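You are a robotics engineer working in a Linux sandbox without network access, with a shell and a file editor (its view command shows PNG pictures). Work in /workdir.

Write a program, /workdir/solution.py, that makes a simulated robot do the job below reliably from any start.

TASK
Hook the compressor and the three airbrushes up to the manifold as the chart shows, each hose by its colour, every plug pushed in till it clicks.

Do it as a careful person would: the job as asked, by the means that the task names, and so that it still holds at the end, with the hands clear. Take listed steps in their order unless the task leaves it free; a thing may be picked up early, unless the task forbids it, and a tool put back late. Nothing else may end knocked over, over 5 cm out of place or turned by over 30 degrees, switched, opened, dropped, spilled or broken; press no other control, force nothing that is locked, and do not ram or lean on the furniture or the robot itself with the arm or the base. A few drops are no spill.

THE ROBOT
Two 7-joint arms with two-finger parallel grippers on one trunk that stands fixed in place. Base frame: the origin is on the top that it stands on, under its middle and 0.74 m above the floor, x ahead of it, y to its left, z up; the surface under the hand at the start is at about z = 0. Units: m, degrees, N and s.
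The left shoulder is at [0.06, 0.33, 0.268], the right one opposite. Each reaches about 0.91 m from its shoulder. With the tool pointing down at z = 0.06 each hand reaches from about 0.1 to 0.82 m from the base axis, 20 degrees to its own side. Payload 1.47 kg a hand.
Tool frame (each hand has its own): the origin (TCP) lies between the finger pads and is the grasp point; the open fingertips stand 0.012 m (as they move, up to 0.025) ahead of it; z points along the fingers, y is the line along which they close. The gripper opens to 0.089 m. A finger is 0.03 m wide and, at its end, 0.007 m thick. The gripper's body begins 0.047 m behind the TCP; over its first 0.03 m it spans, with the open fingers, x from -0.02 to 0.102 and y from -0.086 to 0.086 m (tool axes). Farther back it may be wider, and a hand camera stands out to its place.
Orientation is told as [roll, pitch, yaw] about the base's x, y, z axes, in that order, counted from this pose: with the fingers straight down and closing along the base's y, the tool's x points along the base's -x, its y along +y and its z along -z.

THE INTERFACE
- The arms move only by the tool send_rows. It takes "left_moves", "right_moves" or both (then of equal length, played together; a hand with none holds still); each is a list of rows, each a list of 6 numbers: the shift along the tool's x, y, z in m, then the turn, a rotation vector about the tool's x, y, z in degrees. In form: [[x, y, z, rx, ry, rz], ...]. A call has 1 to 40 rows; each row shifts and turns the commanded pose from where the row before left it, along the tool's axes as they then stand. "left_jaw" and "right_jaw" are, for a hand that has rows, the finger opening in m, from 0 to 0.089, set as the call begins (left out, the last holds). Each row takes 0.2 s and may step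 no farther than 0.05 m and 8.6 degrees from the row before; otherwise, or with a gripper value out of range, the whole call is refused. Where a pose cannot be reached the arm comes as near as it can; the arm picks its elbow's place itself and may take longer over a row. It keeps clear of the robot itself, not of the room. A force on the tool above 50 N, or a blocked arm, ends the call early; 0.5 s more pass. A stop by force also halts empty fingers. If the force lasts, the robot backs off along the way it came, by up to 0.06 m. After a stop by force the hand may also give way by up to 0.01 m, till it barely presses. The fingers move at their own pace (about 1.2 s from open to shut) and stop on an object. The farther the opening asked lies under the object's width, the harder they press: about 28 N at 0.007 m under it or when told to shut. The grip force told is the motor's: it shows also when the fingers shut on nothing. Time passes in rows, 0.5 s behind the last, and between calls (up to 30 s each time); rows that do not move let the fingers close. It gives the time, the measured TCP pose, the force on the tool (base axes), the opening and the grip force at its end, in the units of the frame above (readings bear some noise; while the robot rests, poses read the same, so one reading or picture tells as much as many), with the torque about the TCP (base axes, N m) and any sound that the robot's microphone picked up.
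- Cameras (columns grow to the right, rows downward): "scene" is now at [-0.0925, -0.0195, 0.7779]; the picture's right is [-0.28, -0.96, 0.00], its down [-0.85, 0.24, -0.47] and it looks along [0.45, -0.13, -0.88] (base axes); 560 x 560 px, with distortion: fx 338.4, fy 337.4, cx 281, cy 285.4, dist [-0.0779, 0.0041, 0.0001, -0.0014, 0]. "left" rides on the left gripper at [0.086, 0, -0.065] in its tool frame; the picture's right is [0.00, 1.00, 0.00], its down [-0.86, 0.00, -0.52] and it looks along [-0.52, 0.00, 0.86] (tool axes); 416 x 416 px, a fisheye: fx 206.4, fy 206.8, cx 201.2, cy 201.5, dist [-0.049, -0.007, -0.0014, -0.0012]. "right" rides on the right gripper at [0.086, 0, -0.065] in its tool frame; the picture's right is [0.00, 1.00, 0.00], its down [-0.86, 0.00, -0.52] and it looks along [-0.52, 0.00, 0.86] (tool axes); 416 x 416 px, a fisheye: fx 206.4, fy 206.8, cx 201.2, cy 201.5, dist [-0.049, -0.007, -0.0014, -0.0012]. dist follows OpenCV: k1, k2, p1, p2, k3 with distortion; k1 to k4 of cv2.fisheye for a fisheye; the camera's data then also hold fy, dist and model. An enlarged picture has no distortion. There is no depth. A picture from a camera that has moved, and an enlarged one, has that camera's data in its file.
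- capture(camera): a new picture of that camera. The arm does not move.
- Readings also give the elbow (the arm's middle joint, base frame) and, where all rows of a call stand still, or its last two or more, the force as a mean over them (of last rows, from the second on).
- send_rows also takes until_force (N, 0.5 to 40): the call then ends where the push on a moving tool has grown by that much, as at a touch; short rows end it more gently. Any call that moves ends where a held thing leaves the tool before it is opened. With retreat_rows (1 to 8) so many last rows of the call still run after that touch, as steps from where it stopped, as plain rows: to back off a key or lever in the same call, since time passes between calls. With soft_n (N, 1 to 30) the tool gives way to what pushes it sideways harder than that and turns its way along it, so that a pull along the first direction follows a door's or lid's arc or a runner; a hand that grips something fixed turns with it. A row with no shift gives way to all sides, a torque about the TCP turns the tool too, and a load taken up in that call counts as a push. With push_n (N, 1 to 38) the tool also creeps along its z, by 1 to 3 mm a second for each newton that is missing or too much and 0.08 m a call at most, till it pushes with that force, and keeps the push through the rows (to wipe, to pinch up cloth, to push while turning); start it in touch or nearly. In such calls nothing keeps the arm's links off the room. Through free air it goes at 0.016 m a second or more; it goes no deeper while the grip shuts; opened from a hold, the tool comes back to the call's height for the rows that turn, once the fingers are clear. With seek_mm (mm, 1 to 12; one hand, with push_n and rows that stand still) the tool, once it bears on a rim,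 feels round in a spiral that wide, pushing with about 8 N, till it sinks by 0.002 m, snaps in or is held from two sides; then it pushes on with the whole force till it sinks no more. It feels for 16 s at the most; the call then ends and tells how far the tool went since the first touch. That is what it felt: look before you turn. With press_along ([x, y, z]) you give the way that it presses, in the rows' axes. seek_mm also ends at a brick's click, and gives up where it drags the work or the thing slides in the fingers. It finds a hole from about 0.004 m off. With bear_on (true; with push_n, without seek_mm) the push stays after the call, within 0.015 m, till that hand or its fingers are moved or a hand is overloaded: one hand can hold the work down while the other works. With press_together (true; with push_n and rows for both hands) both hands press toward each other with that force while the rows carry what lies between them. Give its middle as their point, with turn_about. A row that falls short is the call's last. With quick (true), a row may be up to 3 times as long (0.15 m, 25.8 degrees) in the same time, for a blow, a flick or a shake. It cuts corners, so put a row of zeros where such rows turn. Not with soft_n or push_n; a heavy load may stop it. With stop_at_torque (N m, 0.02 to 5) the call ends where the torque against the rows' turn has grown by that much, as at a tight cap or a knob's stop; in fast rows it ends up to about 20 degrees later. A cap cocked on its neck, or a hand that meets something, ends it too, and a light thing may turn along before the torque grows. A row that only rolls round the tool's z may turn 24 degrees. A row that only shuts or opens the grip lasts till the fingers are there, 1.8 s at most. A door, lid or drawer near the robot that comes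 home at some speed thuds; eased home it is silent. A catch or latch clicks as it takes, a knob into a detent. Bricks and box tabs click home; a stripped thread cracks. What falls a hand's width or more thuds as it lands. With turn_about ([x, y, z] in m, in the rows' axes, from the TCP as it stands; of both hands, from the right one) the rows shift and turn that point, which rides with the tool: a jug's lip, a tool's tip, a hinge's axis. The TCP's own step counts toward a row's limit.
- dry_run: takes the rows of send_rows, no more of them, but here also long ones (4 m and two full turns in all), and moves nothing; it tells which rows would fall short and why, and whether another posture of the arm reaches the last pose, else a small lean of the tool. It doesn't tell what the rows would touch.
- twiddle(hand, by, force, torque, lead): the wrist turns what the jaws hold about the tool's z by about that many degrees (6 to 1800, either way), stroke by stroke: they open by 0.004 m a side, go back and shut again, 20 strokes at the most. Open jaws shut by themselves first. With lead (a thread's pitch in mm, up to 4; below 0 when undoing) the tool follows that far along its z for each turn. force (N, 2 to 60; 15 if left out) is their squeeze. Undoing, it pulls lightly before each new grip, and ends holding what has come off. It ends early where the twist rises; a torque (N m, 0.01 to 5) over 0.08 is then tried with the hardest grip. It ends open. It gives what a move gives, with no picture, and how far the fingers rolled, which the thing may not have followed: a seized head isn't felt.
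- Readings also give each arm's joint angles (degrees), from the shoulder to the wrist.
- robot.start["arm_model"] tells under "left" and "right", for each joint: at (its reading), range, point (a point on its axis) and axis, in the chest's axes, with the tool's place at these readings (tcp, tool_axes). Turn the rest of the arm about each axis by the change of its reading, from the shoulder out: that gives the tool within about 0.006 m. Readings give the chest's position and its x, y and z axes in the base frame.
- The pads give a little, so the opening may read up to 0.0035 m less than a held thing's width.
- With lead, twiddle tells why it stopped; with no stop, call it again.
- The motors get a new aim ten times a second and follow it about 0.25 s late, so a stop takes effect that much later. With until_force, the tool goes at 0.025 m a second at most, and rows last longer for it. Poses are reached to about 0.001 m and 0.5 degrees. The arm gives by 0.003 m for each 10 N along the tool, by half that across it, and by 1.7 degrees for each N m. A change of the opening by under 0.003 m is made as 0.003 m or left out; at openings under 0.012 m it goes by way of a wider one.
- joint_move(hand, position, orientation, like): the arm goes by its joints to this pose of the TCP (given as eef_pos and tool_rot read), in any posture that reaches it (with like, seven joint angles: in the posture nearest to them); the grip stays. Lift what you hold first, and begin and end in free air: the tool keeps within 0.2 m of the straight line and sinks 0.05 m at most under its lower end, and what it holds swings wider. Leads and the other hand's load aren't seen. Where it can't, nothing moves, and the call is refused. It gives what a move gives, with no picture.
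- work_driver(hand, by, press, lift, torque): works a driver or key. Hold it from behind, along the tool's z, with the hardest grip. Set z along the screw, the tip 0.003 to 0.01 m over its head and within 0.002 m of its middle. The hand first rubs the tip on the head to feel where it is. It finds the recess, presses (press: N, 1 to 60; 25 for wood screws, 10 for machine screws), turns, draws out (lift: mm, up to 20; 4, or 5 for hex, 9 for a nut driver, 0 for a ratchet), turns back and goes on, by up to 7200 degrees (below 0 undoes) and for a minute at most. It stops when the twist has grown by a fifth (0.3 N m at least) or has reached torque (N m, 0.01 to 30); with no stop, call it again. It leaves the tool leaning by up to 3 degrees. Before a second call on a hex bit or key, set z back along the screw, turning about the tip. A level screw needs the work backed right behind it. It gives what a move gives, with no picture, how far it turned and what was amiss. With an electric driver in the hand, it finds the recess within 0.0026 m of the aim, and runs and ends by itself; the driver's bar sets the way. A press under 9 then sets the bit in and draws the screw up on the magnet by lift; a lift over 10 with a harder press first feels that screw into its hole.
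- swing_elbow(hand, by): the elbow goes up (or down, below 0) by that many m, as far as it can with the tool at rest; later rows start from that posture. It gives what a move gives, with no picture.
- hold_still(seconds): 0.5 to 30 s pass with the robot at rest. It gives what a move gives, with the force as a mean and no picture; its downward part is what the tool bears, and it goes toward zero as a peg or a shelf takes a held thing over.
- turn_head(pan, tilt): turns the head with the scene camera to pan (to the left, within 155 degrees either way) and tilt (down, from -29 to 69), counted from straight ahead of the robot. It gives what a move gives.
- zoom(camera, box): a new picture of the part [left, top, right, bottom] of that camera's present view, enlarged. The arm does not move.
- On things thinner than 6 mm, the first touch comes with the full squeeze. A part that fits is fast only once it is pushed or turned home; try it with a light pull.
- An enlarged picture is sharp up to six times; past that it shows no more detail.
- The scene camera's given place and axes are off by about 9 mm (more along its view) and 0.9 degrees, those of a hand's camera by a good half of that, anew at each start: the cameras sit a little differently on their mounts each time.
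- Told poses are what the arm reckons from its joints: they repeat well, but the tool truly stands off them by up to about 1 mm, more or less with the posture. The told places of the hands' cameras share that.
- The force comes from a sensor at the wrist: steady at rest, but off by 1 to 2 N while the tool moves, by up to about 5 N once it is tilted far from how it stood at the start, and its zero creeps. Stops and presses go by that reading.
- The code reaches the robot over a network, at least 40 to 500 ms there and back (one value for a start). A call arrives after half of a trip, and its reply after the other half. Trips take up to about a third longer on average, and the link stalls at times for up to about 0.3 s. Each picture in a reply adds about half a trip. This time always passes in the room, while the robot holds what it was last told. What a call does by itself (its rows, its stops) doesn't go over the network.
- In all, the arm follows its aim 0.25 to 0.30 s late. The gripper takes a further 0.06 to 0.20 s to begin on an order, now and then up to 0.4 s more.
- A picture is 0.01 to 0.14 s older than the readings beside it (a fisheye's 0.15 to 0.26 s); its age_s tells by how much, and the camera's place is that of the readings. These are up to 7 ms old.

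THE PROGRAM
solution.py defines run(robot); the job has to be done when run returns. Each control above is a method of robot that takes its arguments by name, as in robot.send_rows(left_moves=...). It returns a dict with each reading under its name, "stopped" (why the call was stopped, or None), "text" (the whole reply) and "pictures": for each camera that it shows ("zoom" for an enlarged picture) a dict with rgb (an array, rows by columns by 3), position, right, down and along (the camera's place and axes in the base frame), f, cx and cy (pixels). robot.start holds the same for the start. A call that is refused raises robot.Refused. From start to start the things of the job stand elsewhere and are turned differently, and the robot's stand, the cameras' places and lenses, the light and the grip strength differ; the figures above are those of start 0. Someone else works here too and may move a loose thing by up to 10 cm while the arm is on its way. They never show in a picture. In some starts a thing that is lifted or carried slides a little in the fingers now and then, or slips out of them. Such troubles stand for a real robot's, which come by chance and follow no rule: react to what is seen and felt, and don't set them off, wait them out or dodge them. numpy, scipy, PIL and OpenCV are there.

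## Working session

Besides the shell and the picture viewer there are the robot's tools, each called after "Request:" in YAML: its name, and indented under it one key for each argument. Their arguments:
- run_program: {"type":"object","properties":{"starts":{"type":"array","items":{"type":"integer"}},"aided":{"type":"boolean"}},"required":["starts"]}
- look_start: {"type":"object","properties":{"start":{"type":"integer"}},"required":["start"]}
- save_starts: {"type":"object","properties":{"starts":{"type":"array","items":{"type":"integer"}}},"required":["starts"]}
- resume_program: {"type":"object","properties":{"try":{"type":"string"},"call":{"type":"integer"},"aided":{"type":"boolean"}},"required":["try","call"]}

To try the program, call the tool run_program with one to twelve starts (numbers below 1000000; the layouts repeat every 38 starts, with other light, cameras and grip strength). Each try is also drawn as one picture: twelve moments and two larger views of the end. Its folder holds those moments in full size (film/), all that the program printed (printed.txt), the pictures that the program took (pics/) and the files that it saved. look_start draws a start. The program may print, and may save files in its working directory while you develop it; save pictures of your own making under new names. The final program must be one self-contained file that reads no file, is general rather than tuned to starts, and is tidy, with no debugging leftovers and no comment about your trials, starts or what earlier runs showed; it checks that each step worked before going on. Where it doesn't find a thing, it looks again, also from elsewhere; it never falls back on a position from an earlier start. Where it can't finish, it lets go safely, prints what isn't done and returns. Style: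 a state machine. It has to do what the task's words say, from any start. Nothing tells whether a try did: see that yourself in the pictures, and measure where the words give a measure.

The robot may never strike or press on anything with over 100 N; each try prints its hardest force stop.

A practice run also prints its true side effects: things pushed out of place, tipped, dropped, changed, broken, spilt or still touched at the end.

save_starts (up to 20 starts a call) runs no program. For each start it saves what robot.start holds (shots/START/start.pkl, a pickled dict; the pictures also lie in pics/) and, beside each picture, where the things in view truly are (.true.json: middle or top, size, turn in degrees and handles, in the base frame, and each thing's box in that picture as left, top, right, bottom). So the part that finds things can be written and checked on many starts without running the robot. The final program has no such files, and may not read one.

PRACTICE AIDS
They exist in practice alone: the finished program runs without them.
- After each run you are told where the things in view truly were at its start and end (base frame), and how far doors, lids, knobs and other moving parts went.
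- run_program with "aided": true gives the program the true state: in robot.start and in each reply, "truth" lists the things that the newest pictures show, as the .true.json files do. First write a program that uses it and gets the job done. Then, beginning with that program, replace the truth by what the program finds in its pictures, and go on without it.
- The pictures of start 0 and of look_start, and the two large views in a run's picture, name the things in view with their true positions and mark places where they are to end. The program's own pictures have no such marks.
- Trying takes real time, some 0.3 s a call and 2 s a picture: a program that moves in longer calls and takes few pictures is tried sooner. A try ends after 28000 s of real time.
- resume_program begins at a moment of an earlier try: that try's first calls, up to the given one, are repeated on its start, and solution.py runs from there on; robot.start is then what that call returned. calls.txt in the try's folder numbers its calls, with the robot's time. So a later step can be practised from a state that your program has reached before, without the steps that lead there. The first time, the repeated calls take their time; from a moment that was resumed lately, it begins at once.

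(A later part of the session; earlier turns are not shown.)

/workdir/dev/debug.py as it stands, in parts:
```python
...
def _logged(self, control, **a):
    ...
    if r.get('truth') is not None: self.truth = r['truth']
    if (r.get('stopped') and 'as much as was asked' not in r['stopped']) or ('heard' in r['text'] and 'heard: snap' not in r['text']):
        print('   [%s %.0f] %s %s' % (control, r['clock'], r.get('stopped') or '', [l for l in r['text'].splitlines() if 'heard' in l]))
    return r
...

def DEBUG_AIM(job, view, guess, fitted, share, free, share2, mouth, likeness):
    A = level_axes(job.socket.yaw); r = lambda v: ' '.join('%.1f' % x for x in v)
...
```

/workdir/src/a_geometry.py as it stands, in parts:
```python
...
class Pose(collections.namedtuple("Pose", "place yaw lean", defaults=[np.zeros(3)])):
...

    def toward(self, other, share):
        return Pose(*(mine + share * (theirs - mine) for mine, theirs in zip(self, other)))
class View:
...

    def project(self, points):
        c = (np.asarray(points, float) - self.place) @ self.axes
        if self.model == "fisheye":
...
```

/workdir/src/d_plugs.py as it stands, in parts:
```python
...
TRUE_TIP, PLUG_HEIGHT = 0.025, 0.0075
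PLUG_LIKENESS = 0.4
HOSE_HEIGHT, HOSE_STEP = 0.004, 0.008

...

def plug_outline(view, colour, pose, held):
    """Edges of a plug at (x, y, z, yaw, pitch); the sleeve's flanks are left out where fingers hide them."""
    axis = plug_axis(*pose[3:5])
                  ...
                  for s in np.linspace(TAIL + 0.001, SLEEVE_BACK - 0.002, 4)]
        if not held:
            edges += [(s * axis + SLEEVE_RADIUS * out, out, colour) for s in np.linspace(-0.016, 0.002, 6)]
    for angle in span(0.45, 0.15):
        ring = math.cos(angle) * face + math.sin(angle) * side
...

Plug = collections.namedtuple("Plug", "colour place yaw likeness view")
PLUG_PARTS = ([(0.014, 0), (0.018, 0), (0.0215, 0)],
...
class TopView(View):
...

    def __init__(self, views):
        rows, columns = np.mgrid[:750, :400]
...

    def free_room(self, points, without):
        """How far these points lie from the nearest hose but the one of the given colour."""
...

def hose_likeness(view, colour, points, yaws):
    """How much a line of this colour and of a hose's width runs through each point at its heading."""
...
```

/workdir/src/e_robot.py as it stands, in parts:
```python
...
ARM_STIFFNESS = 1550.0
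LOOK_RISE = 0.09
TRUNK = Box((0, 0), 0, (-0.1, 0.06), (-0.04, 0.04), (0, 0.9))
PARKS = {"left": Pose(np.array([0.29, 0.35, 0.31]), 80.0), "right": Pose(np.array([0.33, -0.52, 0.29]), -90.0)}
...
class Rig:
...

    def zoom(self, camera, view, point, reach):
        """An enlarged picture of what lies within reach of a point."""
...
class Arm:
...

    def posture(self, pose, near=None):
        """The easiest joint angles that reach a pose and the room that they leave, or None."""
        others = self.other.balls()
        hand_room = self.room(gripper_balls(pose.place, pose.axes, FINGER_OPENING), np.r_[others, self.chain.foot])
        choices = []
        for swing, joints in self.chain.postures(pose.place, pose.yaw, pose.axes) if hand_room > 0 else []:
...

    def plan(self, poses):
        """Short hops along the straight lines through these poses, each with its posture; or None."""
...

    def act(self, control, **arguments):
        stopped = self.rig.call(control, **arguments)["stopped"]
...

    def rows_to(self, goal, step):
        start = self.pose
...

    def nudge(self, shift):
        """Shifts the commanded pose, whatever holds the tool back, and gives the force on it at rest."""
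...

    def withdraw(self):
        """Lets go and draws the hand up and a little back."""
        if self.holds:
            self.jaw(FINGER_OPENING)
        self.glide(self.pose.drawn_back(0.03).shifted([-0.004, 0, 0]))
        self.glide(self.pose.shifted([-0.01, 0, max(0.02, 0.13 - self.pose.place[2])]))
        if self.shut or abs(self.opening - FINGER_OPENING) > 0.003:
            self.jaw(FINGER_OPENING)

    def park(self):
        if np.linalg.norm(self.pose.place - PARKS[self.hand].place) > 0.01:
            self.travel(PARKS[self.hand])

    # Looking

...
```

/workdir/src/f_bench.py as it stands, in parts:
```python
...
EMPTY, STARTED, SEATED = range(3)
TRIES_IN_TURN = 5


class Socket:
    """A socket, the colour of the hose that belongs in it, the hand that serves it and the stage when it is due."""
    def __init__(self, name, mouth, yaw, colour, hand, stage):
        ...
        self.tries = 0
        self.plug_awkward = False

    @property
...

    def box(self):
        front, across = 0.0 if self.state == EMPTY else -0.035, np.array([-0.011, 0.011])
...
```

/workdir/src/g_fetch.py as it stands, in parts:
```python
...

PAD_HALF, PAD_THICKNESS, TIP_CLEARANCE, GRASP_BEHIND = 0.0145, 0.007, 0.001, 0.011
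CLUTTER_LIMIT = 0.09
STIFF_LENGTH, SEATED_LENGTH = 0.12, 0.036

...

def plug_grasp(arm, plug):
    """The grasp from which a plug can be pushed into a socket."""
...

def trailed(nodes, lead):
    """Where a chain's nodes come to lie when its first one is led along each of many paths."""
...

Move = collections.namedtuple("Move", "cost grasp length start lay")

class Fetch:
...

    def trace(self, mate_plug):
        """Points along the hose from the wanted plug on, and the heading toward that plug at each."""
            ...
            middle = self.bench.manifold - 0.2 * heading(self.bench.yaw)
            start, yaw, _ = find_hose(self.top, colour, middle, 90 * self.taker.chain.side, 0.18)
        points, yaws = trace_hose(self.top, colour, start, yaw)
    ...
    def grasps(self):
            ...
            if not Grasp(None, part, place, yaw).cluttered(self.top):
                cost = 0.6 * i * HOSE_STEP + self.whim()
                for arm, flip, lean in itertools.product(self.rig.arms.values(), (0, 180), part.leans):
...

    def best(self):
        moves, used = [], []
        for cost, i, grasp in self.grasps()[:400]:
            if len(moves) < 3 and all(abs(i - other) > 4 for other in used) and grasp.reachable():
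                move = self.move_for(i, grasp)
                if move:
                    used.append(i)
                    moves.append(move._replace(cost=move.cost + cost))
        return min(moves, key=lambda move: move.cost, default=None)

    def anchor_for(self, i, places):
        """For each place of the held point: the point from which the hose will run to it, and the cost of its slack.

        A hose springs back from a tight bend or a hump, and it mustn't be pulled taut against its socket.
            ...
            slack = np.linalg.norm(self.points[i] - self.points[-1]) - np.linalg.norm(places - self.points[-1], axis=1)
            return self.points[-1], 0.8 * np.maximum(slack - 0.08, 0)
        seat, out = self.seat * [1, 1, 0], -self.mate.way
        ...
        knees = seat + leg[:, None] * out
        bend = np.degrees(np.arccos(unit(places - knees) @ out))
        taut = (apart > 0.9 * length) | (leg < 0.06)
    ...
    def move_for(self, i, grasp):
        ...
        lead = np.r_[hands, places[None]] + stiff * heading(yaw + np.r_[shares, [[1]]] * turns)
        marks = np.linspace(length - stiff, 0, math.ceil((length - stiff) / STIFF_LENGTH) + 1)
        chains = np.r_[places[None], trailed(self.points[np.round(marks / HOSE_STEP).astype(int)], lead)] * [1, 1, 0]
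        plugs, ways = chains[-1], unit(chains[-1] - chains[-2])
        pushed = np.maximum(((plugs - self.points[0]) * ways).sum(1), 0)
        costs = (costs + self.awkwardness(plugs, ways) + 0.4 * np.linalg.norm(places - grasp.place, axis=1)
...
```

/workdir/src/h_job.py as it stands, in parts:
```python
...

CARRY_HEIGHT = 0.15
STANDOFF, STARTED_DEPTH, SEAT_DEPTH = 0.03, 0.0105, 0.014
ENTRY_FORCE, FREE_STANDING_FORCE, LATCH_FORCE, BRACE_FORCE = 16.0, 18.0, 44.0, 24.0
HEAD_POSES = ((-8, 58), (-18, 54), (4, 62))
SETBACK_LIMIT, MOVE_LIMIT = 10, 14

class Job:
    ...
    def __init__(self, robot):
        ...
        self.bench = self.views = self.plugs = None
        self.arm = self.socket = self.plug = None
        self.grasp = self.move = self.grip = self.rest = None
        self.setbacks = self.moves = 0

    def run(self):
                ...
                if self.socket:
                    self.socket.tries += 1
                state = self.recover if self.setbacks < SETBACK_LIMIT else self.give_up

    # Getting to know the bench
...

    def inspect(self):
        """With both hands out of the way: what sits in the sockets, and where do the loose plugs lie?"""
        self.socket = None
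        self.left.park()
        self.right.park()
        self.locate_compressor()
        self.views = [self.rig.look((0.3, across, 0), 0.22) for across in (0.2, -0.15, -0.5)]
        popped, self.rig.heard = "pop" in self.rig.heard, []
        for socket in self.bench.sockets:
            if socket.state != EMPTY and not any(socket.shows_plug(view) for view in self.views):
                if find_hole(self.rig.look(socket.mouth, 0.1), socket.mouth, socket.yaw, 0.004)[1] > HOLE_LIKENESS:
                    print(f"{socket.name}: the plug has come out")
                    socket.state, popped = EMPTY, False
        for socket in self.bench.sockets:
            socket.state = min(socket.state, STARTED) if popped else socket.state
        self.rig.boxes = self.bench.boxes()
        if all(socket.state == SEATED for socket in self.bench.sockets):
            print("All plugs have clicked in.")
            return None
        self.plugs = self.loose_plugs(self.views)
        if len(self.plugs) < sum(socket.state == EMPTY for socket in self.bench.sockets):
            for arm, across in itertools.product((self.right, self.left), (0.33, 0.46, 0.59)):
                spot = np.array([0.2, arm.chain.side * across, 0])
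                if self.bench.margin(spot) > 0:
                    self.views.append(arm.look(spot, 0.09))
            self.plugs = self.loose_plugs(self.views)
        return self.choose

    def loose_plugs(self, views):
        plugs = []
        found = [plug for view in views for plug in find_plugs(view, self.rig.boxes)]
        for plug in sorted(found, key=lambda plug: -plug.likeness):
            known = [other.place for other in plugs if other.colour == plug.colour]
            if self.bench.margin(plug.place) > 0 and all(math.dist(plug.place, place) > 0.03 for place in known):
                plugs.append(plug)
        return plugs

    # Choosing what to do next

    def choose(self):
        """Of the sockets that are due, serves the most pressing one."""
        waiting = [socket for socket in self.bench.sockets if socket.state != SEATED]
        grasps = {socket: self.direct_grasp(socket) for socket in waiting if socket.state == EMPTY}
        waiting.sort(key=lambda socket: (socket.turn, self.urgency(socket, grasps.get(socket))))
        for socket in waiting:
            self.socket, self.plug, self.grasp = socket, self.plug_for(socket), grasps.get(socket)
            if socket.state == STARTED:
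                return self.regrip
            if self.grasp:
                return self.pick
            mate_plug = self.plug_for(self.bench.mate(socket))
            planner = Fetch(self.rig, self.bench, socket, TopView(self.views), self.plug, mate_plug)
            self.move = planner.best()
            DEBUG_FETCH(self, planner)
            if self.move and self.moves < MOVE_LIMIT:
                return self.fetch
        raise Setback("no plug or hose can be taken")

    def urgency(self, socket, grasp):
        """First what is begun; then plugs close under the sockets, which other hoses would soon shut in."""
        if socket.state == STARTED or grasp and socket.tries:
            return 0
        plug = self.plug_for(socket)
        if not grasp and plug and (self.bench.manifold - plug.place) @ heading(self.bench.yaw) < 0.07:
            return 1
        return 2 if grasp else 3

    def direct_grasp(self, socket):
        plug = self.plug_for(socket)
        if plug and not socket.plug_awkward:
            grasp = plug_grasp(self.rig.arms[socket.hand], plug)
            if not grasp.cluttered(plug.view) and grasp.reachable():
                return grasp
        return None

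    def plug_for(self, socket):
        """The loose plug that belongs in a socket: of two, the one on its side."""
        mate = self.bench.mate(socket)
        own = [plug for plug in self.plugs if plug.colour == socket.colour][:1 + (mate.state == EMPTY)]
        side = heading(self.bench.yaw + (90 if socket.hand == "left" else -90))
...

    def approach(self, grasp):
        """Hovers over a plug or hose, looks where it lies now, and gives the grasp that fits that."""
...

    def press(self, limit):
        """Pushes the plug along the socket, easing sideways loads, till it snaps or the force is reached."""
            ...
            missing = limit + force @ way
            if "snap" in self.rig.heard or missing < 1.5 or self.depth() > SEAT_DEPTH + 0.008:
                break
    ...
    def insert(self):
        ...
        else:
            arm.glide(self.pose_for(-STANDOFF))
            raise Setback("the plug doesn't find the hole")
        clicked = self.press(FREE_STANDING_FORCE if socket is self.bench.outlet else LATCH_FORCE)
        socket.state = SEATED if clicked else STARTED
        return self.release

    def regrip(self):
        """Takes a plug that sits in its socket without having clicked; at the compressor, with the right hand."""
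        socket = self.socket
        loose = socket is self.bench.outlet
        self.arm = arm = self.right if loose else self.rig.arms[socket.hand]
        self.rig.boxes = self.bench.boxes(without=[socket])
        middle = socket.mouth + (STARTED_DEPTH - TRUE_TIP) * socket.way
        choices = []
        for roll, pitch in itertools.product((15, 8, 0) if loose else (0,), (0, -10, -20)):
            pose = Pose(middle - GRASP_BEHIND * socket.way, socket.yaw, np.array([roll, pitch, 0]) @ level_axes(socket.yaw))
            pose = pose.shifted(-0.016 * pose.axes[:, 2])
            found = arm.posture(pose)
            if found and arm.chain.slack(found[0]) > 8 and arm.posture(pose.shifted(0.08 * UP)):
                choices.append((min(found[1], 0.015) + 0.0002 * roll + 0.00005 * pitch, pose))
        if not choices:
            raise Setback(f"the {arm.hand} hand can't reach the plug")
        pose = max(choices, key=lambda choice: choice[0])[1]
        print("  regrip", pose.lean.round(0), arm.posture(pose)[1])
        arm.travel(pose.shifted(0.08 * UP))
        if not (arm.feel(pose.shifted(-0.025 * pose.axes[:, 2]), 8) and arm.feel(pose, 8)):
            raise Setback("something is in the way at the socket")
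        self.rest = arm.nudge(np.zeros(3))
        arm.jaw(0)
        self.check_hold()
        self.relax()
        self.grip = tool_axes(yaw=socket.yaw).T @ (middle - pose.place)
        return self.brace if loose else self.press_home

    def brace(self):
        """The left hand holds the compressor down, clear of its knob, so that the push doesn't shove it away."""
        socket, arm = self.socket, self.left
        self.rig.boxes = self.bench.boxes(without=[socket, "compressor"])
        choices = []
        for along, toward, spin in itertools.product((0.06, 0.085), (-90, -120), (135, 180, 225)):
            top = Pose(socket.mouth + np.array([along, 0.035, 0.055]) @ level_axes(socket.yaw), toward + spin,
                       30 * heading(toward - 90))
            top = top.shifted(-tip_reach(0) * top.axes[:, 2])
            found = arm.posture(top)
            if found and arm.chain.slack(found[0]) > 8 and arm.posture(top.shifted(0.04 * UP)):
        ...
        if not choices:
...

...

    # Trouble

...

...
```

```bash
cd /workdir && mkdir -p old/src_v2 && cp src/*.py old/src_v2/ && cat > /tmp/e1.py <<'EOF'
import sys; sys.path.insert(0,'dev'); from ed import *
# geometry
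sub('a_geometry.py','''    def toward(self, other, share):''','''    def drawn_up(self, z):
        """Drawn back along the fingers till it is at least so high."""
        return self.drawn_back(max(z - self.place[2], 0) / -self.axes[2, 2])

    def toward(self, other, share):''')
# robot
sub('e_robot.py','''LOOK_RISE = 0.09
''','''LOOK_RISE, CARRY_HEIGHT, FREE_HEIGHT = 0.09, 0.15, 0.19
TOUCH_FORCE, SNAG_FORCE = 8.0, 10.0
''')
sub('e_robot.py','gripper_balls(pose.place, pose.axes, FINGER_OPENING), np.r_[others','gripper_balls(pose.place, pose.axes, self.opening), np.r_[others')
between('e_robot.py','    def plan(self, poses):','    def act(self','''    def plan(self, poses, start=None):
        """Short hops along the straight lines through these poses, each with its posture; or None."""
        start, joints, hops = (start, self.posture(start)[0], []) if start else (self.pose, self.joints, [])
        for goal in poses:
            count = max(np.linalg.norm(goal.place - start.place) / 0.17, abs(goal.yaw - start.yaw) / 50,
                        np.linalg.norm(goal.lean - start.lean) / 25)
            for share in np.linspace(0, 1, math.ceil(count) + 1)[1:] if count > 0.02 else []:
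                pose = start.toward(goal, share)
                found = self.posture(pose, joints)
                if found is None or not self.passes(joints, found[0]):
                    return None
                joints = found[0]
                hops.append((pose, joints))
            start = goal
        return hops

    def passes(self, start, end):
        """Whether the arm keeps clear between two postures, or at least gets no closer than it was."""
        others, rooms = self.other.balls(), []
        for joints in np.linspace(start, end, 6)[:-1]:
            hand = gripper_balls(*self.chain.frames(joints)[2:], self.opening)
            rooms.append(self.room(np.r_[self.chain.balls(joints), hand], others))
        return min(rooms) >= min(rooms[0] - 0.002, 0)

    # Moving

    def travel(self, goal):
        """Goes to a pose by way of the air above the hoses: straight if it can, else over the bench's open middle."""
        start, end = (pose.drawn_up(CARRY_HEIGHT if self.holds else FREE_HEIGHT) for pose in (self.pose, goal))
        top = max(start.place[2], end.place[2])
        detours = [[], [start.at_height(top), end.at_height(top)]]
        for rise, ahead in itertools.product((0.0, 0.08), (0.3, 0.25, 0.36)):
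            bends = [pose._replace(place=np.array([ahead, pose.place[1], top + rise])) for pose in (start, end)]
            detours += [[bends[0].toward(bends[1], 0.5)], bends]
        leaving, arriving = ([pose] if self.posture(pose) else [] for pose in (start, end))
        self.follow(leaving + detour + arriving + [goal] for detour in detours)

    def follow(self, routes):
        """Takes the first route that is open. Low over the bench, or with a load, the hand feels its way."""
        for hops in map(self.plan, routes):
            if hops is not None:
                with contextlib.suppress(Refusal):
                    for pose, joints in hops:
                        wary = self.holds or min(self.pose.place[2], pose.place[2]) < FREE_HEIGHT - 0.005
                        if wary:
                            self.creep(pose)
                            DEBUG_DRIFT(self, pose, joints)
                        if not wary or np.abs(self.joints - joints).max() > 15:
                            self.act("joint_move", hand=self.hand, position=pose.place.tolist(),
                                     orientation=tool_angles(pose.axes).tolist(), like=joints.tolist())
                    return
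        raise Setback(f"the {self.hand} arm finds no way")

''')
between('e_robot.py','    def rows_to(self','    def nudge(self','''    def rows_to(self, goal):
        start = self.pose
        twist = Rotation.from_matrix(start.axes.T @ goal.axes).as_rotvec()
        count = math.ceil(np.clip(max(math.dist(goal.place, start.place) / 0.005, np.linalg.norm(twist) / 0.1), 1, 40))
        return [np.r_[(start.axes @ turn(twist * i / count)).T @ (goal.place - start.place), np.degrees(twist)] / count
                for i in range(count)]

    def moves(self, rows):
        return {f"{self.hand}_moves": np.array(rows, float).tolist()}

    def feel(self, goal, force=TOUCH_FORCE):
        """Goes slowly toward a pose; tells whether it got there without a touch."""
        return not self.rig.call("send_rows", until_force=force, **self.moves(self.rows_to(goal)))["stopped"]

    def creep(self, goal):
        """Goes slowly to a pose; at a touch or a tug it backs off a little."""
        start = self.pose
        if not self.feel(goal, SNAG_FORCE):
            self.feel(self.pose.toward(start, 0.015 / max(math.dist(self.pose.place, start.place), 0.015)))
            raise Setback(f"the {self.hand} hand was held up on its way, or lost its load")

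''')
between('e_robot.py','    def withdraw(self','    def park(self','''    def withdraw(self):
        """Lets go and draws the hand up. If a hose has caught on it, it gives way to the pull and tries again."""
        if self.holds:
            self.jaw(max(self.opening + 0.006, 0.017))
        self.feel(self.pose.drawn_back(0.06), SNAG_FORCE)
        for _ in range(5):
            heights = [z for z in (0.28, 0.24) if self.posture(self.pose.at_height(z))] + [FREE_HEIGHT]
            if self.feel(self.pose.at_height(heights[0]), SNAG_FORCE):
                self.jaw(FINGER_OPENING)
                return
            self.feel(self.pose.shifted(0.03 * unit(self.reading("force") - [3, 0, 0])), SNAG_FORCE)
        raise Setback(f"the {self.hand} hand is caught")

''')
# bench
sub('f_bench.py','''        self.plug_awkward = False
''','''        self.has_clicked = False
        self.bad_spots = []
''')
sub('f_bench.py','''    def box(self):''','''    def mishaps_at(self, place):
        """How often things went wrong after reaching for this socket's plug or hose there."""
        return sum(math.dist(place, spot) < 0.02 for spot in self.bad_spots)

    def pose_for(self, depth, grip, lean):
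        """The tool's pose that puts a plug's tip so deep in, if the plug is pinched at this point of the tool."""
        pose = Pose(self.mouth + (depth - PINCH_TO_TIP) * self.way, self.yaw, lean)
        return pose.shifted(-pose.axes @ grip)

    def box(self):''')
sub('f_bench.py','''TRIES_IN_TURN = 5
''','''TRIES_IN_TURN = 5
GRASP_BEHIND = 0.011
PINCH_TO_TIP = GRASP_BEHIND + TRUE_TIP
''')
sub('g_fetch.py','PAD_HALF, PAD_THICKNESS, TIP_CLEARANCE, GRASP_BEHIND = 0.0145, 0.007, 0.001, 0.011','PAD_HALF, PAD_THICKNESS, TIP_CLEARANCE = 0.0145, 0.007, 0.001')
# top view
between('d_plugs.py','    def __init__(self, views):','    def project(self, points):\n        return (np.asarray(points)[..., :2] - self.CORNER)','''    def __init__(self, views, hung):
        """The hoses that hang from the given sockets are drawn wherever they may be, since their height isn't seen."""
        rows, columns = np.mgrid[:800, :400]
        points = np.dstack([np.dstack([columns, rows]) * self.PIXEL + self.CORNER, np.full(rows.shape, HOSE_HEIGHT)])
        self.paint = np.max([view.shows(points, slice(LIGHT)) for view in views], 0)
        eye, ghosts = views[0].place, np.zeros_like(self.paint)
        for socket in hung:
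            near = np.linalg.norm(points - socket.mouth, axis=2) < 0.28
            for z in np.arange(0.015, socket.mouth[2], 0.01):
                seen = self.shows(eye + (points[near] - eye) * eye[2] / (eye[2] - z), socket.colour)
                ghosts[near, socket.colour] = np.maximum(ghosts[near, socket.colour], seen)
        self.paint = np.maximum(self.paint, ghosts)

''')
EOF
python3 /tmp/e1.py
```

```text
(no output)
```

```bash
cd /workdir && cat > /tmp/e2.py <<'EOF'
import sys; sys.path.insert(0,'dev'); from ed import *
sub('e_robot.py','''    def posture(self, pose, near=None):
        """The easiest joint angles that reach a pose and the room that they leave, or None."""
        others = self.other.balls()
        hand_room = self.room(gripper_balls(pose.place, pose.axes, self.opening), np.r_[others, self.chain.foot])
''','''    def posture(self, pose, near=None, opening=None):
        """The easiest joint angles that reach a pose and the room that they leave, or None."""
        others, hand = self.other.balls(), gripper_balls(pose.place, pose.axes, opening or self.opening)
        hand_room = self.room(hand, np.r_[others, self.chain.foot])
''')
# held plug
sub('d_plugs.py','''def plug_outline(view, colour, pose, held):
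    """Edges of a plug at (x, y, z, yaw, pitch); the sleeve's flanks are left out where fingers hide them."""''','''def plug_outline(view, colour, pose):
    """Edges of a held plug at (x, y, z, yaw, pitch), without the sleeve's flanks, which the fingers hide."""''')
sub('d_plugs.py','''        if not held:
            edges += [(s * axis + SLEEVE_RADIUS * out, out, colour) for s in np.linspace(-0.016, 0.002, 6)]
''','')
sub('d_plugs.py','''Plug = collections.namedtuple(''','''def fit_held_plug(view, colour, middle, yaw):
    """The tip and the axis of a plug that is held at about this place, or None.

    One picture tells little about its height, so that is changed only where a loose fit clearly asks for it.
    """
    outline = functools.partial(plug_outline, view, colour)
    shifts = grid(span(0.012, 0.001), span(0.002, 0.001), [0.0]) @ level_axes(yaw)
    guess = np.r_[middle, math.radians(yaw), 0]
    loose, loose_share = fit_outline(view, outline, guess, [0.01, 0.01, 0.01, 0.1, 0.1], shifts, 0.0012)
    change = loose - guess + [0, 0, LOOSE_FIT_SINK, 0, 0]
    guess += change * (np.abs(change) > [0, 0, 0.0025, 0, math.radians(ASKEW)])
    fitted, share = fit_outline(view, outline, guess, [0.005, 0.005, 0.0002, 0.05, 0.03], shifts / 3, 0.0012)
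    axis = plug_axis(*fitted[3:])
    DEBUG_FIT(middle, yaw, loose, loose_share, fitted, share)
    return (fitted[:3] + TRUE_TIP * axis, axis) if max(share, loose_share) > 0.35 else None


Plug = collections.namedtuple(''')
sub('d_plugs.py','PLUG_LIKENESS = 0.4\n','PLUG_LIKENESS, LOOSE_FIT_SINK, ASKEW = 0.4, 0.0016, 4.5\n')

# fetch
between('g_fetch.py','def plug_grasp(arm, plug):','def trailed(','''def plug_grasp(takers, place, yaw):
    """A grasp from which a plug can be pushed into a socket, or None. A second hand helps if it needn't turn far."""
    for arm, limit in zip(takers, (360, 135)):
        grasp = Grasp(arm, PLUG, place - GRASP_BEHIND * heading(yaw), arm.natural_yaw(yaw))
        if abs(grasp.yaw) < limit and grasp.reachable():
            return grasp
    return None


''')
between('g_fetch.py','Move = collections.namedtuple(','    def trace(self','''class Move(collections.namedtuple("Move", "cost grasp start lay")):
    """A grasp, and the poses where the hand starts to come down again and where it lets go."""

    def path(self, pose):
        """From the pose of the grasp: out from under the sockets, up, across, and down while going forward."""
        free = pose.drawn_back(0.025).shifted(0.02 * unit((self.start.place - pose.place) * [1, 1, 0] + 1e-6))
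        return [free, free.at_height(self.start.place[2]), self.start, self.lay.shifted(0.02 * UP)]


class Fetch:
    """Plans how to bring a plug that can't be taken as it lies to an open spot."""

    def __init__(self, rig, bench, socket, takers, views, plug, mate_plug):
        self.rig, self.bench, self.socket, self.takers, self.plug = rig, bench, socket, takers, plug
        self.mate = bench.mate(socket)
        self.top = TopView(views, [other for other in bench.sockets if other.state != EMPTY and other is not self.mate])
        self.free_room = self.top.free_room(socket.colour)
        self.chance = np.random.default_rng(socket.tries)
        self.points, self.yaws = self.trace(mate_plug)

''')
sub('g_fetch.py','90 * self.taker.chain.side','90 * self.takers[0].chain.side')
sub('g_fetch.py','cost = 0.6 * i * HOSE_STEP + self.whim()','cost = 0.6 * i * HOSE_STEP + 0.15 * self.socket.mishaps_at(place) + self.whim()')
between('g_fetch.py','    def best(self):','    def anchor_for(','''    def best(self):
        """The cheapest move from three different spots, or None."""
        moves, done = [], []
        for cost, i, grasp in self.grasps()[:500]:
            if all(abs(i - j) > 4 or arm not in (grasp.arm, None) for j, arm in done) and grasp.reachable():
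                move = self.move_for(i, grasp)
                done.append((i, None if move else grasp.arm))
                moves += [move._replace(cost=move.cost + cost)] if move else []
                if len(moves) == 3 or len(done) == 14:
                    break
        return min(moves, key=lambda move: move.cost, default=None)

''')
sub('g_fetch.py','''return self.points[-1], 0.8 * np.maximum(slack - 0.08, 0)''','''return self.points[-1], 0.8 * np.maximum(slack - 0.08, 0) + 0.3 * np.maximum(-slack - 0.04, 0)''')
sub('g_fetch.py','np.arccos(unit(places - knees) @ out)','np.arccos(np.clip(unit(places - knees) @ out, -1, 1))')
sub('g_fetch.py','math.ceil((length - stiff) / STIFF_LENGTH) + 1','math.ceil((length - stiff) / LINK_LENGTH) + 1')
sub('g_fetch.py','STIFF_LENGTH, SEATED_LENGTH = 0.12, 0.036','STIFF_LENGTH, LINK_LENGTH, SEATED_LENGTH = 0.12, 0.2, 0.036')
s=open('src/g_fetch.py').read(); s=s[:s.index('        pushed = np.maximum(')]+'''        pushed = np.maximum(((plugs - self.points[0]) * ways).sum(1), (places - grasp.place) @ heading(yaw)).clip(0)
        costs = (costs + self.awkwardness(plugs, ways) + 6 * np.maximum(0.035 - self.free_room(places), 0)
                 + 0.4 * np.linalg.norm(places - grasp.place, axis=1) + 0.0007 * np.abs(turns)
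                 + 2 * (length > STIFF_LENGTH) * pushed + 0.5 * self.whim(len(places)))
        usable = (np.isfinite(costs) & (np.abs(turns) < 100) & (np.linalg.norm(plugs - self.points[0], axis=1) > 0.04)
                  & (distances_to(self.rig.boxes, places + 0.05 * UP) > 0.04) & (self.bench.margin(plugs) > 0.06))
        while usable.any() and (tried := locals().get("tried", 0) + 1) < 25:
            pass
'''
s=s[:s.index('        while usable.any()')]+'''        for j in thinned(places, np.flatnonzero(usable)[np.argsort(costs[usable])], 0.025, 20):
            lay = grasp._replace(place=places[j], yaw=grasp.yaw + turns[j])
            if lay.reachable() and plug_grasp(self.takers, plugs[j], yaw_of(ways[j])):
                for lift in (0.075, 0.04):
                    move = Move(costs[j], grasp, lay._replace(place=starts[j]).pose.shifted(lift * UP), lay.pose)
                    if grasp.arm.plan(move.path(grasp.pose), grasp.pose):
                        DEBUG_MOVE(self, move, length, plugs[j], yaw_of(ways[j]))
                        return move
        return None

    def awkwardness(self, plugs, ways):
        """How hard it would be to take a plug that lay at each of these places, pointing that way."""
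        room = np.min([self.free_room(plugs + by * ways) for by in (-0.03, -0.01, 0.02)], 0)
        from_fixtures = np.minimum(*(distances_to(self.rig.boxes, plugs + z * UP) for z in (PORT_HEIGHT, BRUSH_HEIGHT)))
        first, last = self.takers[0].chain, self.takers[-1].chain
        shoulders = np.where(ways[:, 1:2] * last.side > 0, last.shoulder, first.shoulder)
        from_shoulder = np.linalg.norm((plugs - shoulders)[:, :2], axis=1)
        lacking = (1.5 * np.maximum(0.05 - room, 0) + 1.5 * np.maximum(0.08 - from_fixtures, 0)
                   + np.maximum(0.27 - from_shoulder, 0) + np.maximum(from_shoulder - 0.65, 0)
                   + np.maximum(0.17 - plugs[:, 0], 0) + 0.3 * np.maximum(plugs[:, 1] - 0.4, 0))
        return 4 * lacking + 0.1 * np.linalg.norm(plugs - self.socket.mouth, axis=1)
'''
s=s.replace('''class Move(''','''def thinned(places, order, apart, count):
    """The first so many indices of an order whose places lie apart from each other."""
    kept = []
    while len(order) and len(kept) < count:
        kept.append(order[0])
        order = order[np.linalg.norm(places[order] - places[order[0]], axis=1) > apart]
    return kept


class Move(''')
open('src/g_fetch.py','w').write(s)
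between('d_plugs.py','    def free_room(self','def hose_likeness(','''    def free_room(self, without):
        """A function that tells how far points lie from the nearest hose but the one of the given colour."""
        taken = ndimage.uniform_filter(np.delete(self.paint[..., :BRASS], without, 2).max(2), 3) > 0.4
        distances = np.float32(ndimage.distance_transform_edt(~taken) * self.PIXEL)
        return lambda points: sample(distances, self.project(points))


''')

# job
sub('h_job.py','''CARRY_HEIGHT = 0.15
STANDOFF, STARTED_DEPTH, SEAT_DEPTH = 0.03, 0.0105, 0.014
''','''STANDOFF, STARTED_DEPTH, HOME_DEPTH = 0.03, 0.0105, 0.017
USUAL_GRIP, NARROW_OPENING = np.array([0.0, 0.0, 0.016]), 0.024
''')
sub('h_job.py','SETBACK_LIMIT, MOVE_LIMIT = 10, 14','SETBACK_LIMIT, MOVE_LIMIT = 14, 18')
sub('h_job.py','''        self.grasp = self.move = self.grip = self.rest = None
''','''        self.grasp = self.move = self.grip = self.lean = self.rest = None
''')
sub('h_job.py','''                    self.socket.tries += 1
                state =''','''                    self.socket.tries += 1
                    self.socket.bad_spots += [self.grasp.place] if self.grasp else []
                state =''')
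between('h_job.py','    def inspect(self):','    # Choosing what','''    def inspect(self):
        """With both hands out of the way: what sits in the sockets, and where do the loose plugs lie?"""
        self.socket = self.grasp = None
        self.left.park()
        self.right.park()
        self.locate_compressor()
        self.views, self.plugs = [], []
        self.add_views(self.rig.look((0.3, across, 0), 0.22) for across in (0.2, -0.15, -0.5))
        self.check_sockets()
        if all(socket.state == SEATED for socket in self.bench.sockets):
            print("All plugs have clicked in.")
            return None
        for arm in self.right, self.left:
            if len(self.plugs) < sum(socket.state == EMPTY for socket in self.bench.sockets):
                spots = grid([0.2, 0.38], arm.chain.side * np.array([0.35, 0.5, 0.65]), [0.0])
                self.add_views(arm.look(spot, 0.1) for spot in spots if self.bench.margin(spot) > 0)
        return self.choose

    def add_views(self, views):
        """Adds pictures of the bench and the loose plugs that they show."""
        views = list(views)
        found = self.plugs + [plug for view in views for plug in find_plugs(view, self.rig.boxes)]
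        self.views, self.plugs = self.views + views, []
        for plug in sorted(found, key=lambda plug: -plug.likeness):
            known = [other.place for other in self.plugs if other.colour == plug.colour]
            if self.bench.margin(plug.place) > 0 and all(math.dist(plug.place, place) > 0.03 for place in known):
                self.plugs.append(plug)

    def check_sockets(self):
        """Corrects what is believed about each socket. After a pop that isn't accounted for, no plug is trusted."""
        popped, self.rig.heard = "pop" in self.rig.heard, []
        for socket in self.bench.sockets:
            filled = any(socket.shows_plug(view) for view in self.views)
            if filled != (socket.state != EMPTY):
                _, likeness = find_hole(self.rig.look(socket.mouth, 0.1), socket.mouth, socket.yaw, 0.004)
                if filled == (likeness < HOLE_LIKENESS):
                    print(f"{socket.name}: {'a plug hangs in it' if filled else 'the plug has come out'}")
                    socket.state, socket.has_clicked = STARTED if filled else EMPTY, False
                    popped = popped and filled
        for socket in self.bench.sockets if popped else []:
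            socket.state = min(socket.state, STARTED)
        self.rig.boxes = self.bench.boxes()

''')
between('h_job.py','    def choose(self):','    def plug_for(self','''    def choose(self):
        """Of the sockets that are due, serves the most pressing one."""
        waiting = [socket for socket in self.bench.sockets if socket.state != SEATED]
        for _, due in itertools.groupby(sorted(waiting, key=lambda socket: socket.turn), lambda socket: socket.turn):
            grasps = {socket: self.direct_grasp(socket) for socket in due}
            for socket in sorted(grasps, key=lambda socket: self.urgency(socket, grasps[socket])):
                self.socket, self.grasp = socket, grasps[socket]
                if socket.state == STARTED:
                    return self.regrip
                if (not self.grasp or socket.mishaps_at(self.grasp.place)) and self.plan_fetch():
                    return self.fetch
                if self.grasp:
                    return self.pick
        raise Setback("no plug or hose can be taken")

    def urgency(self, socket, grasp):
        """First what is begun; then plugs close under the sockets, which other hoses would soon shut in."""
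        if socket.state == STARTED or grasp and socket.tries:
            return 0
        plug = self.plug_for(socket)
        if not grasp and plug and (self.bench.manifold - plug.place) @ heading(self.bench.yaw) < 0.07:
            return 1
        return 2 if grasp else 3

    def direct_grasp(self, socket):
        plug = socket.state == EMPTY and self.plug_for(socket)
        grasp = plug and plug_grasp(self.takers(socket), plug.place, plug.yaw)
        return grasp if grasp and not grasp.cluttered(plug.view) else None

    def plan_fetch(self):
        socket = self.socket
        plugs = self.plug_for(socket), self.plug_for(self.bench.mate(socket))
        self.move = None
        if self.moves < MOVE_LIMIT:
            self.move = Fetch(self.rig, self.bench, socket, self.takers(socket), self.views, *plugs).best()
            DEBUG_FETCH(self, plugs[0])
        return self.move is not None

    def takers(self, socket):
        """The hands that can bring a plug to a socket, the handier one first."""
        arm = self.rig.arms[socket.hand]
        helps = self.lean_at(socket, arm.other, -STANDOFF, NARROW_OPENING) is not None
        return [arm, arm.other] if helps else [arm]

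    def lean_at(self, socket, arm, depth, opening, pitches=(0,), favoured=0):
        """The lean that leaves a hand the most room while it pushes a plug home from this depth, or None."""
        choices = []
        with self.rig.among(self.bench.boxes(without=[socket])):
            for roll, pitch in itertools.product((0, 8, -8, 15, -15, 22, -22), pitches):
                lean = np.array([roll, pitch, 0]) @ level_axes(socket.yaw)
                first, last = (socket.pose_for(at, USUAL_GRIP, lean) for at in (depth, HOME_DEPTH))
                found = [arm.posture(pose, opening=opening) for pose in (first, last, first.drawn_back(0.06))]
                if all(found) and all(arm.chain.slack(joints) > 8 for joints, _ in found):
                    room = min(0.015, *(room for _, room in found))
                    choices.append((room - 0.0002 * abs(roll - favoured) + 0.0001 * pitch, lean))
                    if choices[-1][0] == 0.015:
                        break
        return max(choices, key=lambda choice: choice[0])[1] if choices else None

''')
between('h_job.py','    def approach(self, grasp):','    def press(self','''    def approach(self):
        """Hovers over a plug or hose, looks where it lies now, and gives the grasp that fits that."""
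        grasp, colour = self.grasp, self.socket.colour
        self.arm = arm = grasp.arm
        arm.jaw(grasp.part.opening)
        arm.travel(grasp.pose.drawn_back(LOOK_RISE))
        view = arm.look(grasp.place, 0.07)
        if grasp.part is PLUG:
            before = self.plug_for(self.socket)
            spots = [(plug.place - GRASP_BEHIND * heading(plug.yaw), plug.yaw)
                     for plug in find_plugs(view, self.rig.boxes) if plug.colour == colour
                     and math.dist(plug.place, before.place) < 0.03 and abs(wrap(plug.yaw - before.yaw)) < 45]
        else:
            found = (find_hose(view, colour, grasp.place + along * heading(grasp.yaw), grasp.yaw, 0.02)
                     for along in sorted(span(0.036, 0.012), key=abs))
            spots = [(place, yaw) for place, yaw, likeness in found if likeness > 0.5]
        if not spots:
            raise Setback(f"the {NAMES[colour]} hose isn't where it lay")
        for place, yaw in spots:
            fitting = grasp._replace(place=place, yaw=grasp.yaw + wrap(2 * (yaw - grasp.yaw)) / 2)
            if not fitting.cluttered(view) and arm.posture(fitting.pose):
                return fitting
        raise Setback("there is no room for the fingers")

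    def close_on(self, grasp):
        """Goes down around what lies on the bench and shuts the fingers on it."""
        arm, pose, (least, most) = self.arm, grasp.pose, grasp.part.widths
        self.grasp = grasp
        arm.creep(pose.drawn_back(0.05))
        if not arm.feel(pose) and arm.pose.place[2] > pose.place[2] + 0.0025:
            raise Setback("the fingers came down on something %.4f" % (arm.pose.place[2] - pose.place[2]))
        arm.jaw(0)
        if not least < arm.opening < most:
            width = arm.opening
            arm.jaw(grasp.part.opening)
            raise Setback(f"the fingers didn't close on what they should {width}")

    def fetch(self):
        """Moves the hose's end to where its plug can be taken."""
        self.moves += 1
        self.grasp = self.move.grasp
        self.close_on(self.approach())
        arm, path = self.arm, self.move.path(self.grasp.pose)
        arm.follow([path, path[1:], path[2:]])
        if not arm.holds:
            raise Setback("the hose has slipped from the fingers")
        arm.feel(self.move.lay.shifted(0.004 * UP))
        arm.withdraw()
        self.socket.tries += 1
        return self.inspect

    def pick(self):
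        self.lean = self.lean_at(self.socket, self.grasp.arm, -STANDOFF, PLUG.widths[1])
        if self.lean is None:
            raise Setback(f"the {self.grasp.arm.hand} hand has no room at the socket")
        self.close_on(self.approach())
        pose = self.grasp.pose.at_height(self.arm.pose.place[2])
        self.grip = pose.axes.T @ (self.grasp.place - pose.place)
        return self.carry

    # Plugging in

    def pose_for(self, depth, offset=0.0):
        return self.socket.pose_for(depth, self.grip, self.lean).shifted(offset)

    def depth(self):
        return (self.arm.pose.place - self.pose_for(0).place) @ self.socket.way

    def check_hold(self):
        if self.arm.opening < PLUG.widths[0] - 0.002:
            raise Setback("the plug isn't between the fingers")

    def carry(self):
        self.arm.travel(self.pose_for(-1.5 * STANDOFF).drawn_up(CARRY_HEIGHT))
        self.check_hold()
        self.arm.follow([[self.pose_for(-STANDOFF)]])
        return self.aim

    def aim(self):
        """Sees where the hole is and how the plug sits in the fingers; leans the hand till the plug is level."""
        arm, socket = self.arm, self.socket
        for leans_left in (2, 1, 0):
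            self.rest = arm.nudge(np.zeros(3))
            self.check_hold()
            view = arm.look(socket.mouth - 0.04 * socket.way, 0.045)
            place, axes = view.tool
            mouth, likeness = find_hole(view, socket.mouth, socket.yaw, 0.008)
            seen = fit_held_plug(view, socket.colour, place + axes @ self.grip + GRASP_BEHIND * socket.way, socket.yaw)
            DEBUG_AIM(self, view, mouth, likeness)
            if likeness < HOLE_LIKENESS or not seen:
                raise Setback("the socket isn't where it was" if seen else "the plug can't be made out")
            socket.mouth, (tip, axis) = mouth, seen
            pitch = math.degrees(math.asin(axis[2]))
            grip, lean = axes.T @ (tip - PINCH_TO_TIP * axis - place), self.lean + pitch * heading(socket.yaw + 90)
            with self.rig.among(self.bench.boxes(without=[socket])):
                can_lean = leans_left and all(arm.posture(socket.pose_for(at, grip, lean)) for at in (-STANDOFF, HOME_DEPTH))
            if abs(pitch) < ASKEW or not can_lean:
                break
            self.grip, self.lean = grip, lean
            arm.creep(self.pose_for(-STANDOFF))
        self.grip = axes.T @ (tip - PINCH_TO_TIP * socket.way - place)
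        arm.nudge(self.pose_for(-0.012).place - place)
        return self.insert

''')
sub('h_job.py','self.depth() > SEAT_DEPTH + 0.008','self.depth() > HOME_DEPTH + 0.005')
sub('h_job.py','''            arm.glide(self.pose_for(-STANDOFF))
            raise Setback("the plug doesn't find the hole")
        clicked = self.press(FREE_STANDING_FORCE if socket is self.bench.outlet else LATCH_FORCE)
        socket.state = SEATED if clicked else STARTED
        return self.release
''','''            raise Setback("the plug doesn't find the hole")
        socket.state = STARTED
        if self.press(FREE_STANDING_FORCE if socket is self.bench.outlet else LATCH_FORCE):
            socket.state, socket.has_clicked = SEATED, True
        return self.release
''')
between('h_job.py','    def regrip(self):','    def release(self','''    def regrip(self):
        """Takes a plug that sits in its socket without having clicked; at the compressor, with the right hand."""
        socket = self.socket
        loose = socket is self.bench.outlet
        self.arm = arm = self.right if loose else self.rig.arms[socket.hand]
        self.grip = USUAL_GRIP
        for opening in FINGER_OPENING, NARROW_OPENING:
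            self.lean = self.lean_at(socket, arm, STARTED_DEPTH, opening, (0, -10, -20), 15 * loose)
            if self.lean is not None:
                break
        else:
            raise Setback(f"the {arm.hand} hand can't reach the plug")
        pose = self.pose_for(STARTED_DEPTH)
        arm.jaw(opening)
        with self.rig.among(self.bench.boxes(without=[socket])):
            print("  regrip", self.lean.round(0), opening, arm.posture(pose)[1])
            arm.travel(pose)
        self.rest = arm.nudge(np.zeros(3))
        arm.jaw(0)
        self.check_hold()
        self.relax()
        return self.brace if loose else self.press_home

    def brace(self):
        """The left hand holds the compressor down, clear of its knob, so that the push doesn't shove it away."""
        socket, arm = self.socket, self.left
        arm.jaw(0)
        choices = []
        with self.rig.among(self.bench.boxes(without=[socket, "compressor"])):
            for slant, along, toward, spin in itertools.product((30, 42), (0.06, 0.085), (-90, -120), (135, 180, 225)):
                spot = socket.mouth + np.array([along, 0.037, 0.055]) @ level_axes(socket.yaw)
                top = Pose(spot, toward + spin, slant * heading(toward - 90)).drawn_back(tip_reach(0))
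                found = arm.posture(top)
                if found and arm.chain.slack(found[0]) > 8 and arm.posture(top.shifted(0.04 * UP)):
                    choices.append((min(found[1], 0.025) - 0.0006 * slant, top))
            if not choices:
                raise Setback("the left hand can't reach the compressor's top")
            room, top = max(choices, key=lambda choice: choice[0])
            print("  hold", top.yaw, top.lean.round(), arm.posture(top)[1])
            arm.travel(top.shifted(0.04 * UP))
        if arm.feel(top.shifted(-0.015 * UP), 5):
            raise Setback("the left hand doesn't meet the compressor's top")
        arm.act("send_rows", push_n=BRACE_FORCE, bear_on=True, press_along=(top.axes.T @ -UP).tolist(),
                **arm.moves([np.zeros(6)] * 6))
        return self.press_home

    def press_home(self):
        """A plug that had clicked before and takes the whole force is home. One that jams is drawn out again."""
        arm, socket = self.arm, self.socket
        clicked = self.press(LATCH_FORCE)
        if clicked or socket.has_clicked and (self.rest - arm.reading("force")) @ socket.way > LATCH_FORCE - 3:
            socket.state, socket.has_clicked = SEATED, True
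            return self.release
        self.relax()
        if arm.feel(self.pose_for(-STANDOFF), 36):
            socket.state, self.rig.heard = EMPTY, []
            self.grasp = Grasp(arm, PLUG, (socket.mouth - 0.12 * socket.way) * [1, 1, 0], socket.yaw)
        raise Setback("the plug doesn't click")

''')
between('h_job.py','    def release(self','    def give_up(self','''    def release(self):
        self.relax()
        self.rig.boxes = self.bench.boxes()
        if self.arm.other.shut:
            self.arm.other.withdraw()
            self.arm.other.park()
        self.arm.withdraw()
        if self.socket.state == SEATED:
            print(f"{self.socket.name}: the {NAMES[self.socket.colour]} plug is in")
        return self.inspect

    # Trouble

    def recover(self):
        """Lays down what is held and takes the hands up."""
        arm, self.arm = self.arm, None
        if arm and arm.other.shut:
            arm.other.withdraw()
            arm.other.park()
        if arm and arm.holds and self.socket.state == EMPTY:
            if math.dist(arm.pose.place, self.socket.mouth) < 0.06:
                arm.feel(arm.pose.shifted(-0.03 * self.socket.way), ENTRY_FORCE)
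            with contextlib.suppress(Setback):
                if arm.pose.place[2] > 0.05:
                    arm.travel(self.grasp.pose.drawn_back(0.04))
            arm.feel(arm.pose.at_height(self.grasp.pose.place[2] + 0.003))
        self.socket = None
        for arm in self.left, self.right:
            if arm.shut or arm.pose.place[2] < FREE_HEIGHT - 0.005:
                arm.withdraw()
        return self.inspect if self.bench else self.calibrate

''')
sub('h_job.py','        self.arm = self.socket = self.plug = None\n','        self.arm = self.socket = None\n')
sub('e_robot.py','''    def zoom(self, camera, view''','''    @contextlib.contextmanager
    def among(self, boxes):
        """Keeps clear of other boxes for a while."""
        usual, self.boxes = self.boxes, boxes
        try:
            yield
        finally:
            self.boxes = usual

    def zoom(self, camera, view''')
EOF
python3 /tmp/e2.py && python3 - <<'EOF'
s=open('/workdir/dev/debug.py').read()
s=s[:s.index('def DEBUG_AIM')]+'''_r = lambda v: ' '.join('%.1f' % x for x in v)
_D = {}
def DEBUG_FIT(middle, yaw, loose, loose_share, fitted, share):
    A = level_axes(yaw); g = np.r_[middle, math.radians(yaw), 0]
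    _D['guess'] = g
    _D['fit'] = 'fit %s | %s s%.2f loose %s | %s s%.2f' % (_r(A @ (fitted - g)[:3] * 1000), _r(np.degrees(fitted - g)[3:]), share, _r(A @ (loose - g)[:3] * 1000), _r(np.degrees(loose - g)[3:]), loose_share)

def DEBUG_AIM(job, view, mouth, likeness):
    A = level_axes(job.socket.yaw); guess = _D['guess']
    T = [t for t in getattr(job.rig, 'truth', []) if t['name'] == NAMES[job.socket.colour] + ' hose plug']
    tt = ''
    if T:
        t = min(T, key=lambda t: np.linalg.norm(t['centre'] - guess[:3]))
        tt = 'TRUE %s t%.0f' % (_r(A @ (t['centre'] - guess[:3]) * 1000), t['tilt'] - 90)
    print('    %s hole %s l%.2f lean %s %s %s' % (_D['fit'], _r((A @ (mouth - job.socket.mouth) * 1000)[:2]), likeness, (A @ job.lean).round(), job.arm.hand, tt))
    import pickle
    DEBUG_AIM.n = getattr(DEBUG_AIM, 'n', 0) + 1
    v = copy.copy(view); v.__dict__.pop('paint', None)
    pickle.dump(dict(view=v.__dict__, guess=guess, truth=T, socket=dict(job.socket.__dict__), hand=job.arm.hand), open('aim%02d.pkl' % DEBUG_AIM.n, 'wb'))

def DEBUG_MOVE(planner, move, length, plug, yaw):
    _D[id(move.lay)] = (length, plug, yaw); _D['n'] = len(planner.points)

def DEBUG_FETCH(job, p):
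    m = job.move
    at = '%s %.0f' % (p.place[:2].round(3), p.yaw) if p else 'unseen'
    if not m: print('  no move for', job.socket.name, at); return
    g = m.grasp; length, plug, yaw = _D[id(m.lay)]
    print('  fetch %s %s: %s %s l%.2f lean%s at %s %.0f to %s %.0f h%.2f -> %s %.0f c%.2f t%.0f' % (job.socket.name, at, g.arm.hand, 'plug' if g.part is PLUG else 'hose', length, g.lean, g.place[:2].round(3), g.yaw, m.lay.place[:2].round(3), m.lay.yaw, m.start.place[2], plug[:2].round(3), yaw, m.cost, job.rig.readings['clock']))

def DEBUG_DRIFT(arm, pose, joints):
    d = arm.joints - joints; e = np.linalg.norm(arm.pose.place - pose.place)
    if np.abs(d).max() > 10 or e > 0.004: print('    drift', arm.hand, d.round(), 'err %.3f' % e, pose.place.round(2), 't%.0f' % arm.rig.readings['clock'])

_creep = Arm.creep
def _creep_logged(self, goal):
    try: _creep(self, goal)
    except Setback:
        print('   [creep %.0f] at %s for %s force %s width %.4f' % (self.rig.readings['clock'], self.pose.place.round(3), goal.place.round(3), self.reading('force'), self.opening)); raise
Arm.creep = _creep_logged
'''
s=s.replace("""    if (r.get('stopped') and 'as much as was asked' not in r['stopped']) or""","""    if (r.get('stopped') and ('as much as was asked' not in r['stopped'] or a.get('until_force') == SNAG_FORCE)) or""")
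s=s.replace("r.get('stopped') or '', [","(r.get('stopped') or '')[:110], [")
open('/workdir/dev/debug.py','w').write(s)
EOF
./build.sh dev/debug.py; python3 -m pyflakes solution.py 2>&1 | head; grep -n "glide\|SEAT_DEPTH\|plug_awkward\|self.plug\b" src/h_job.py src/e_robot.py
```

```text
python3.13: No module named pyflakes
```

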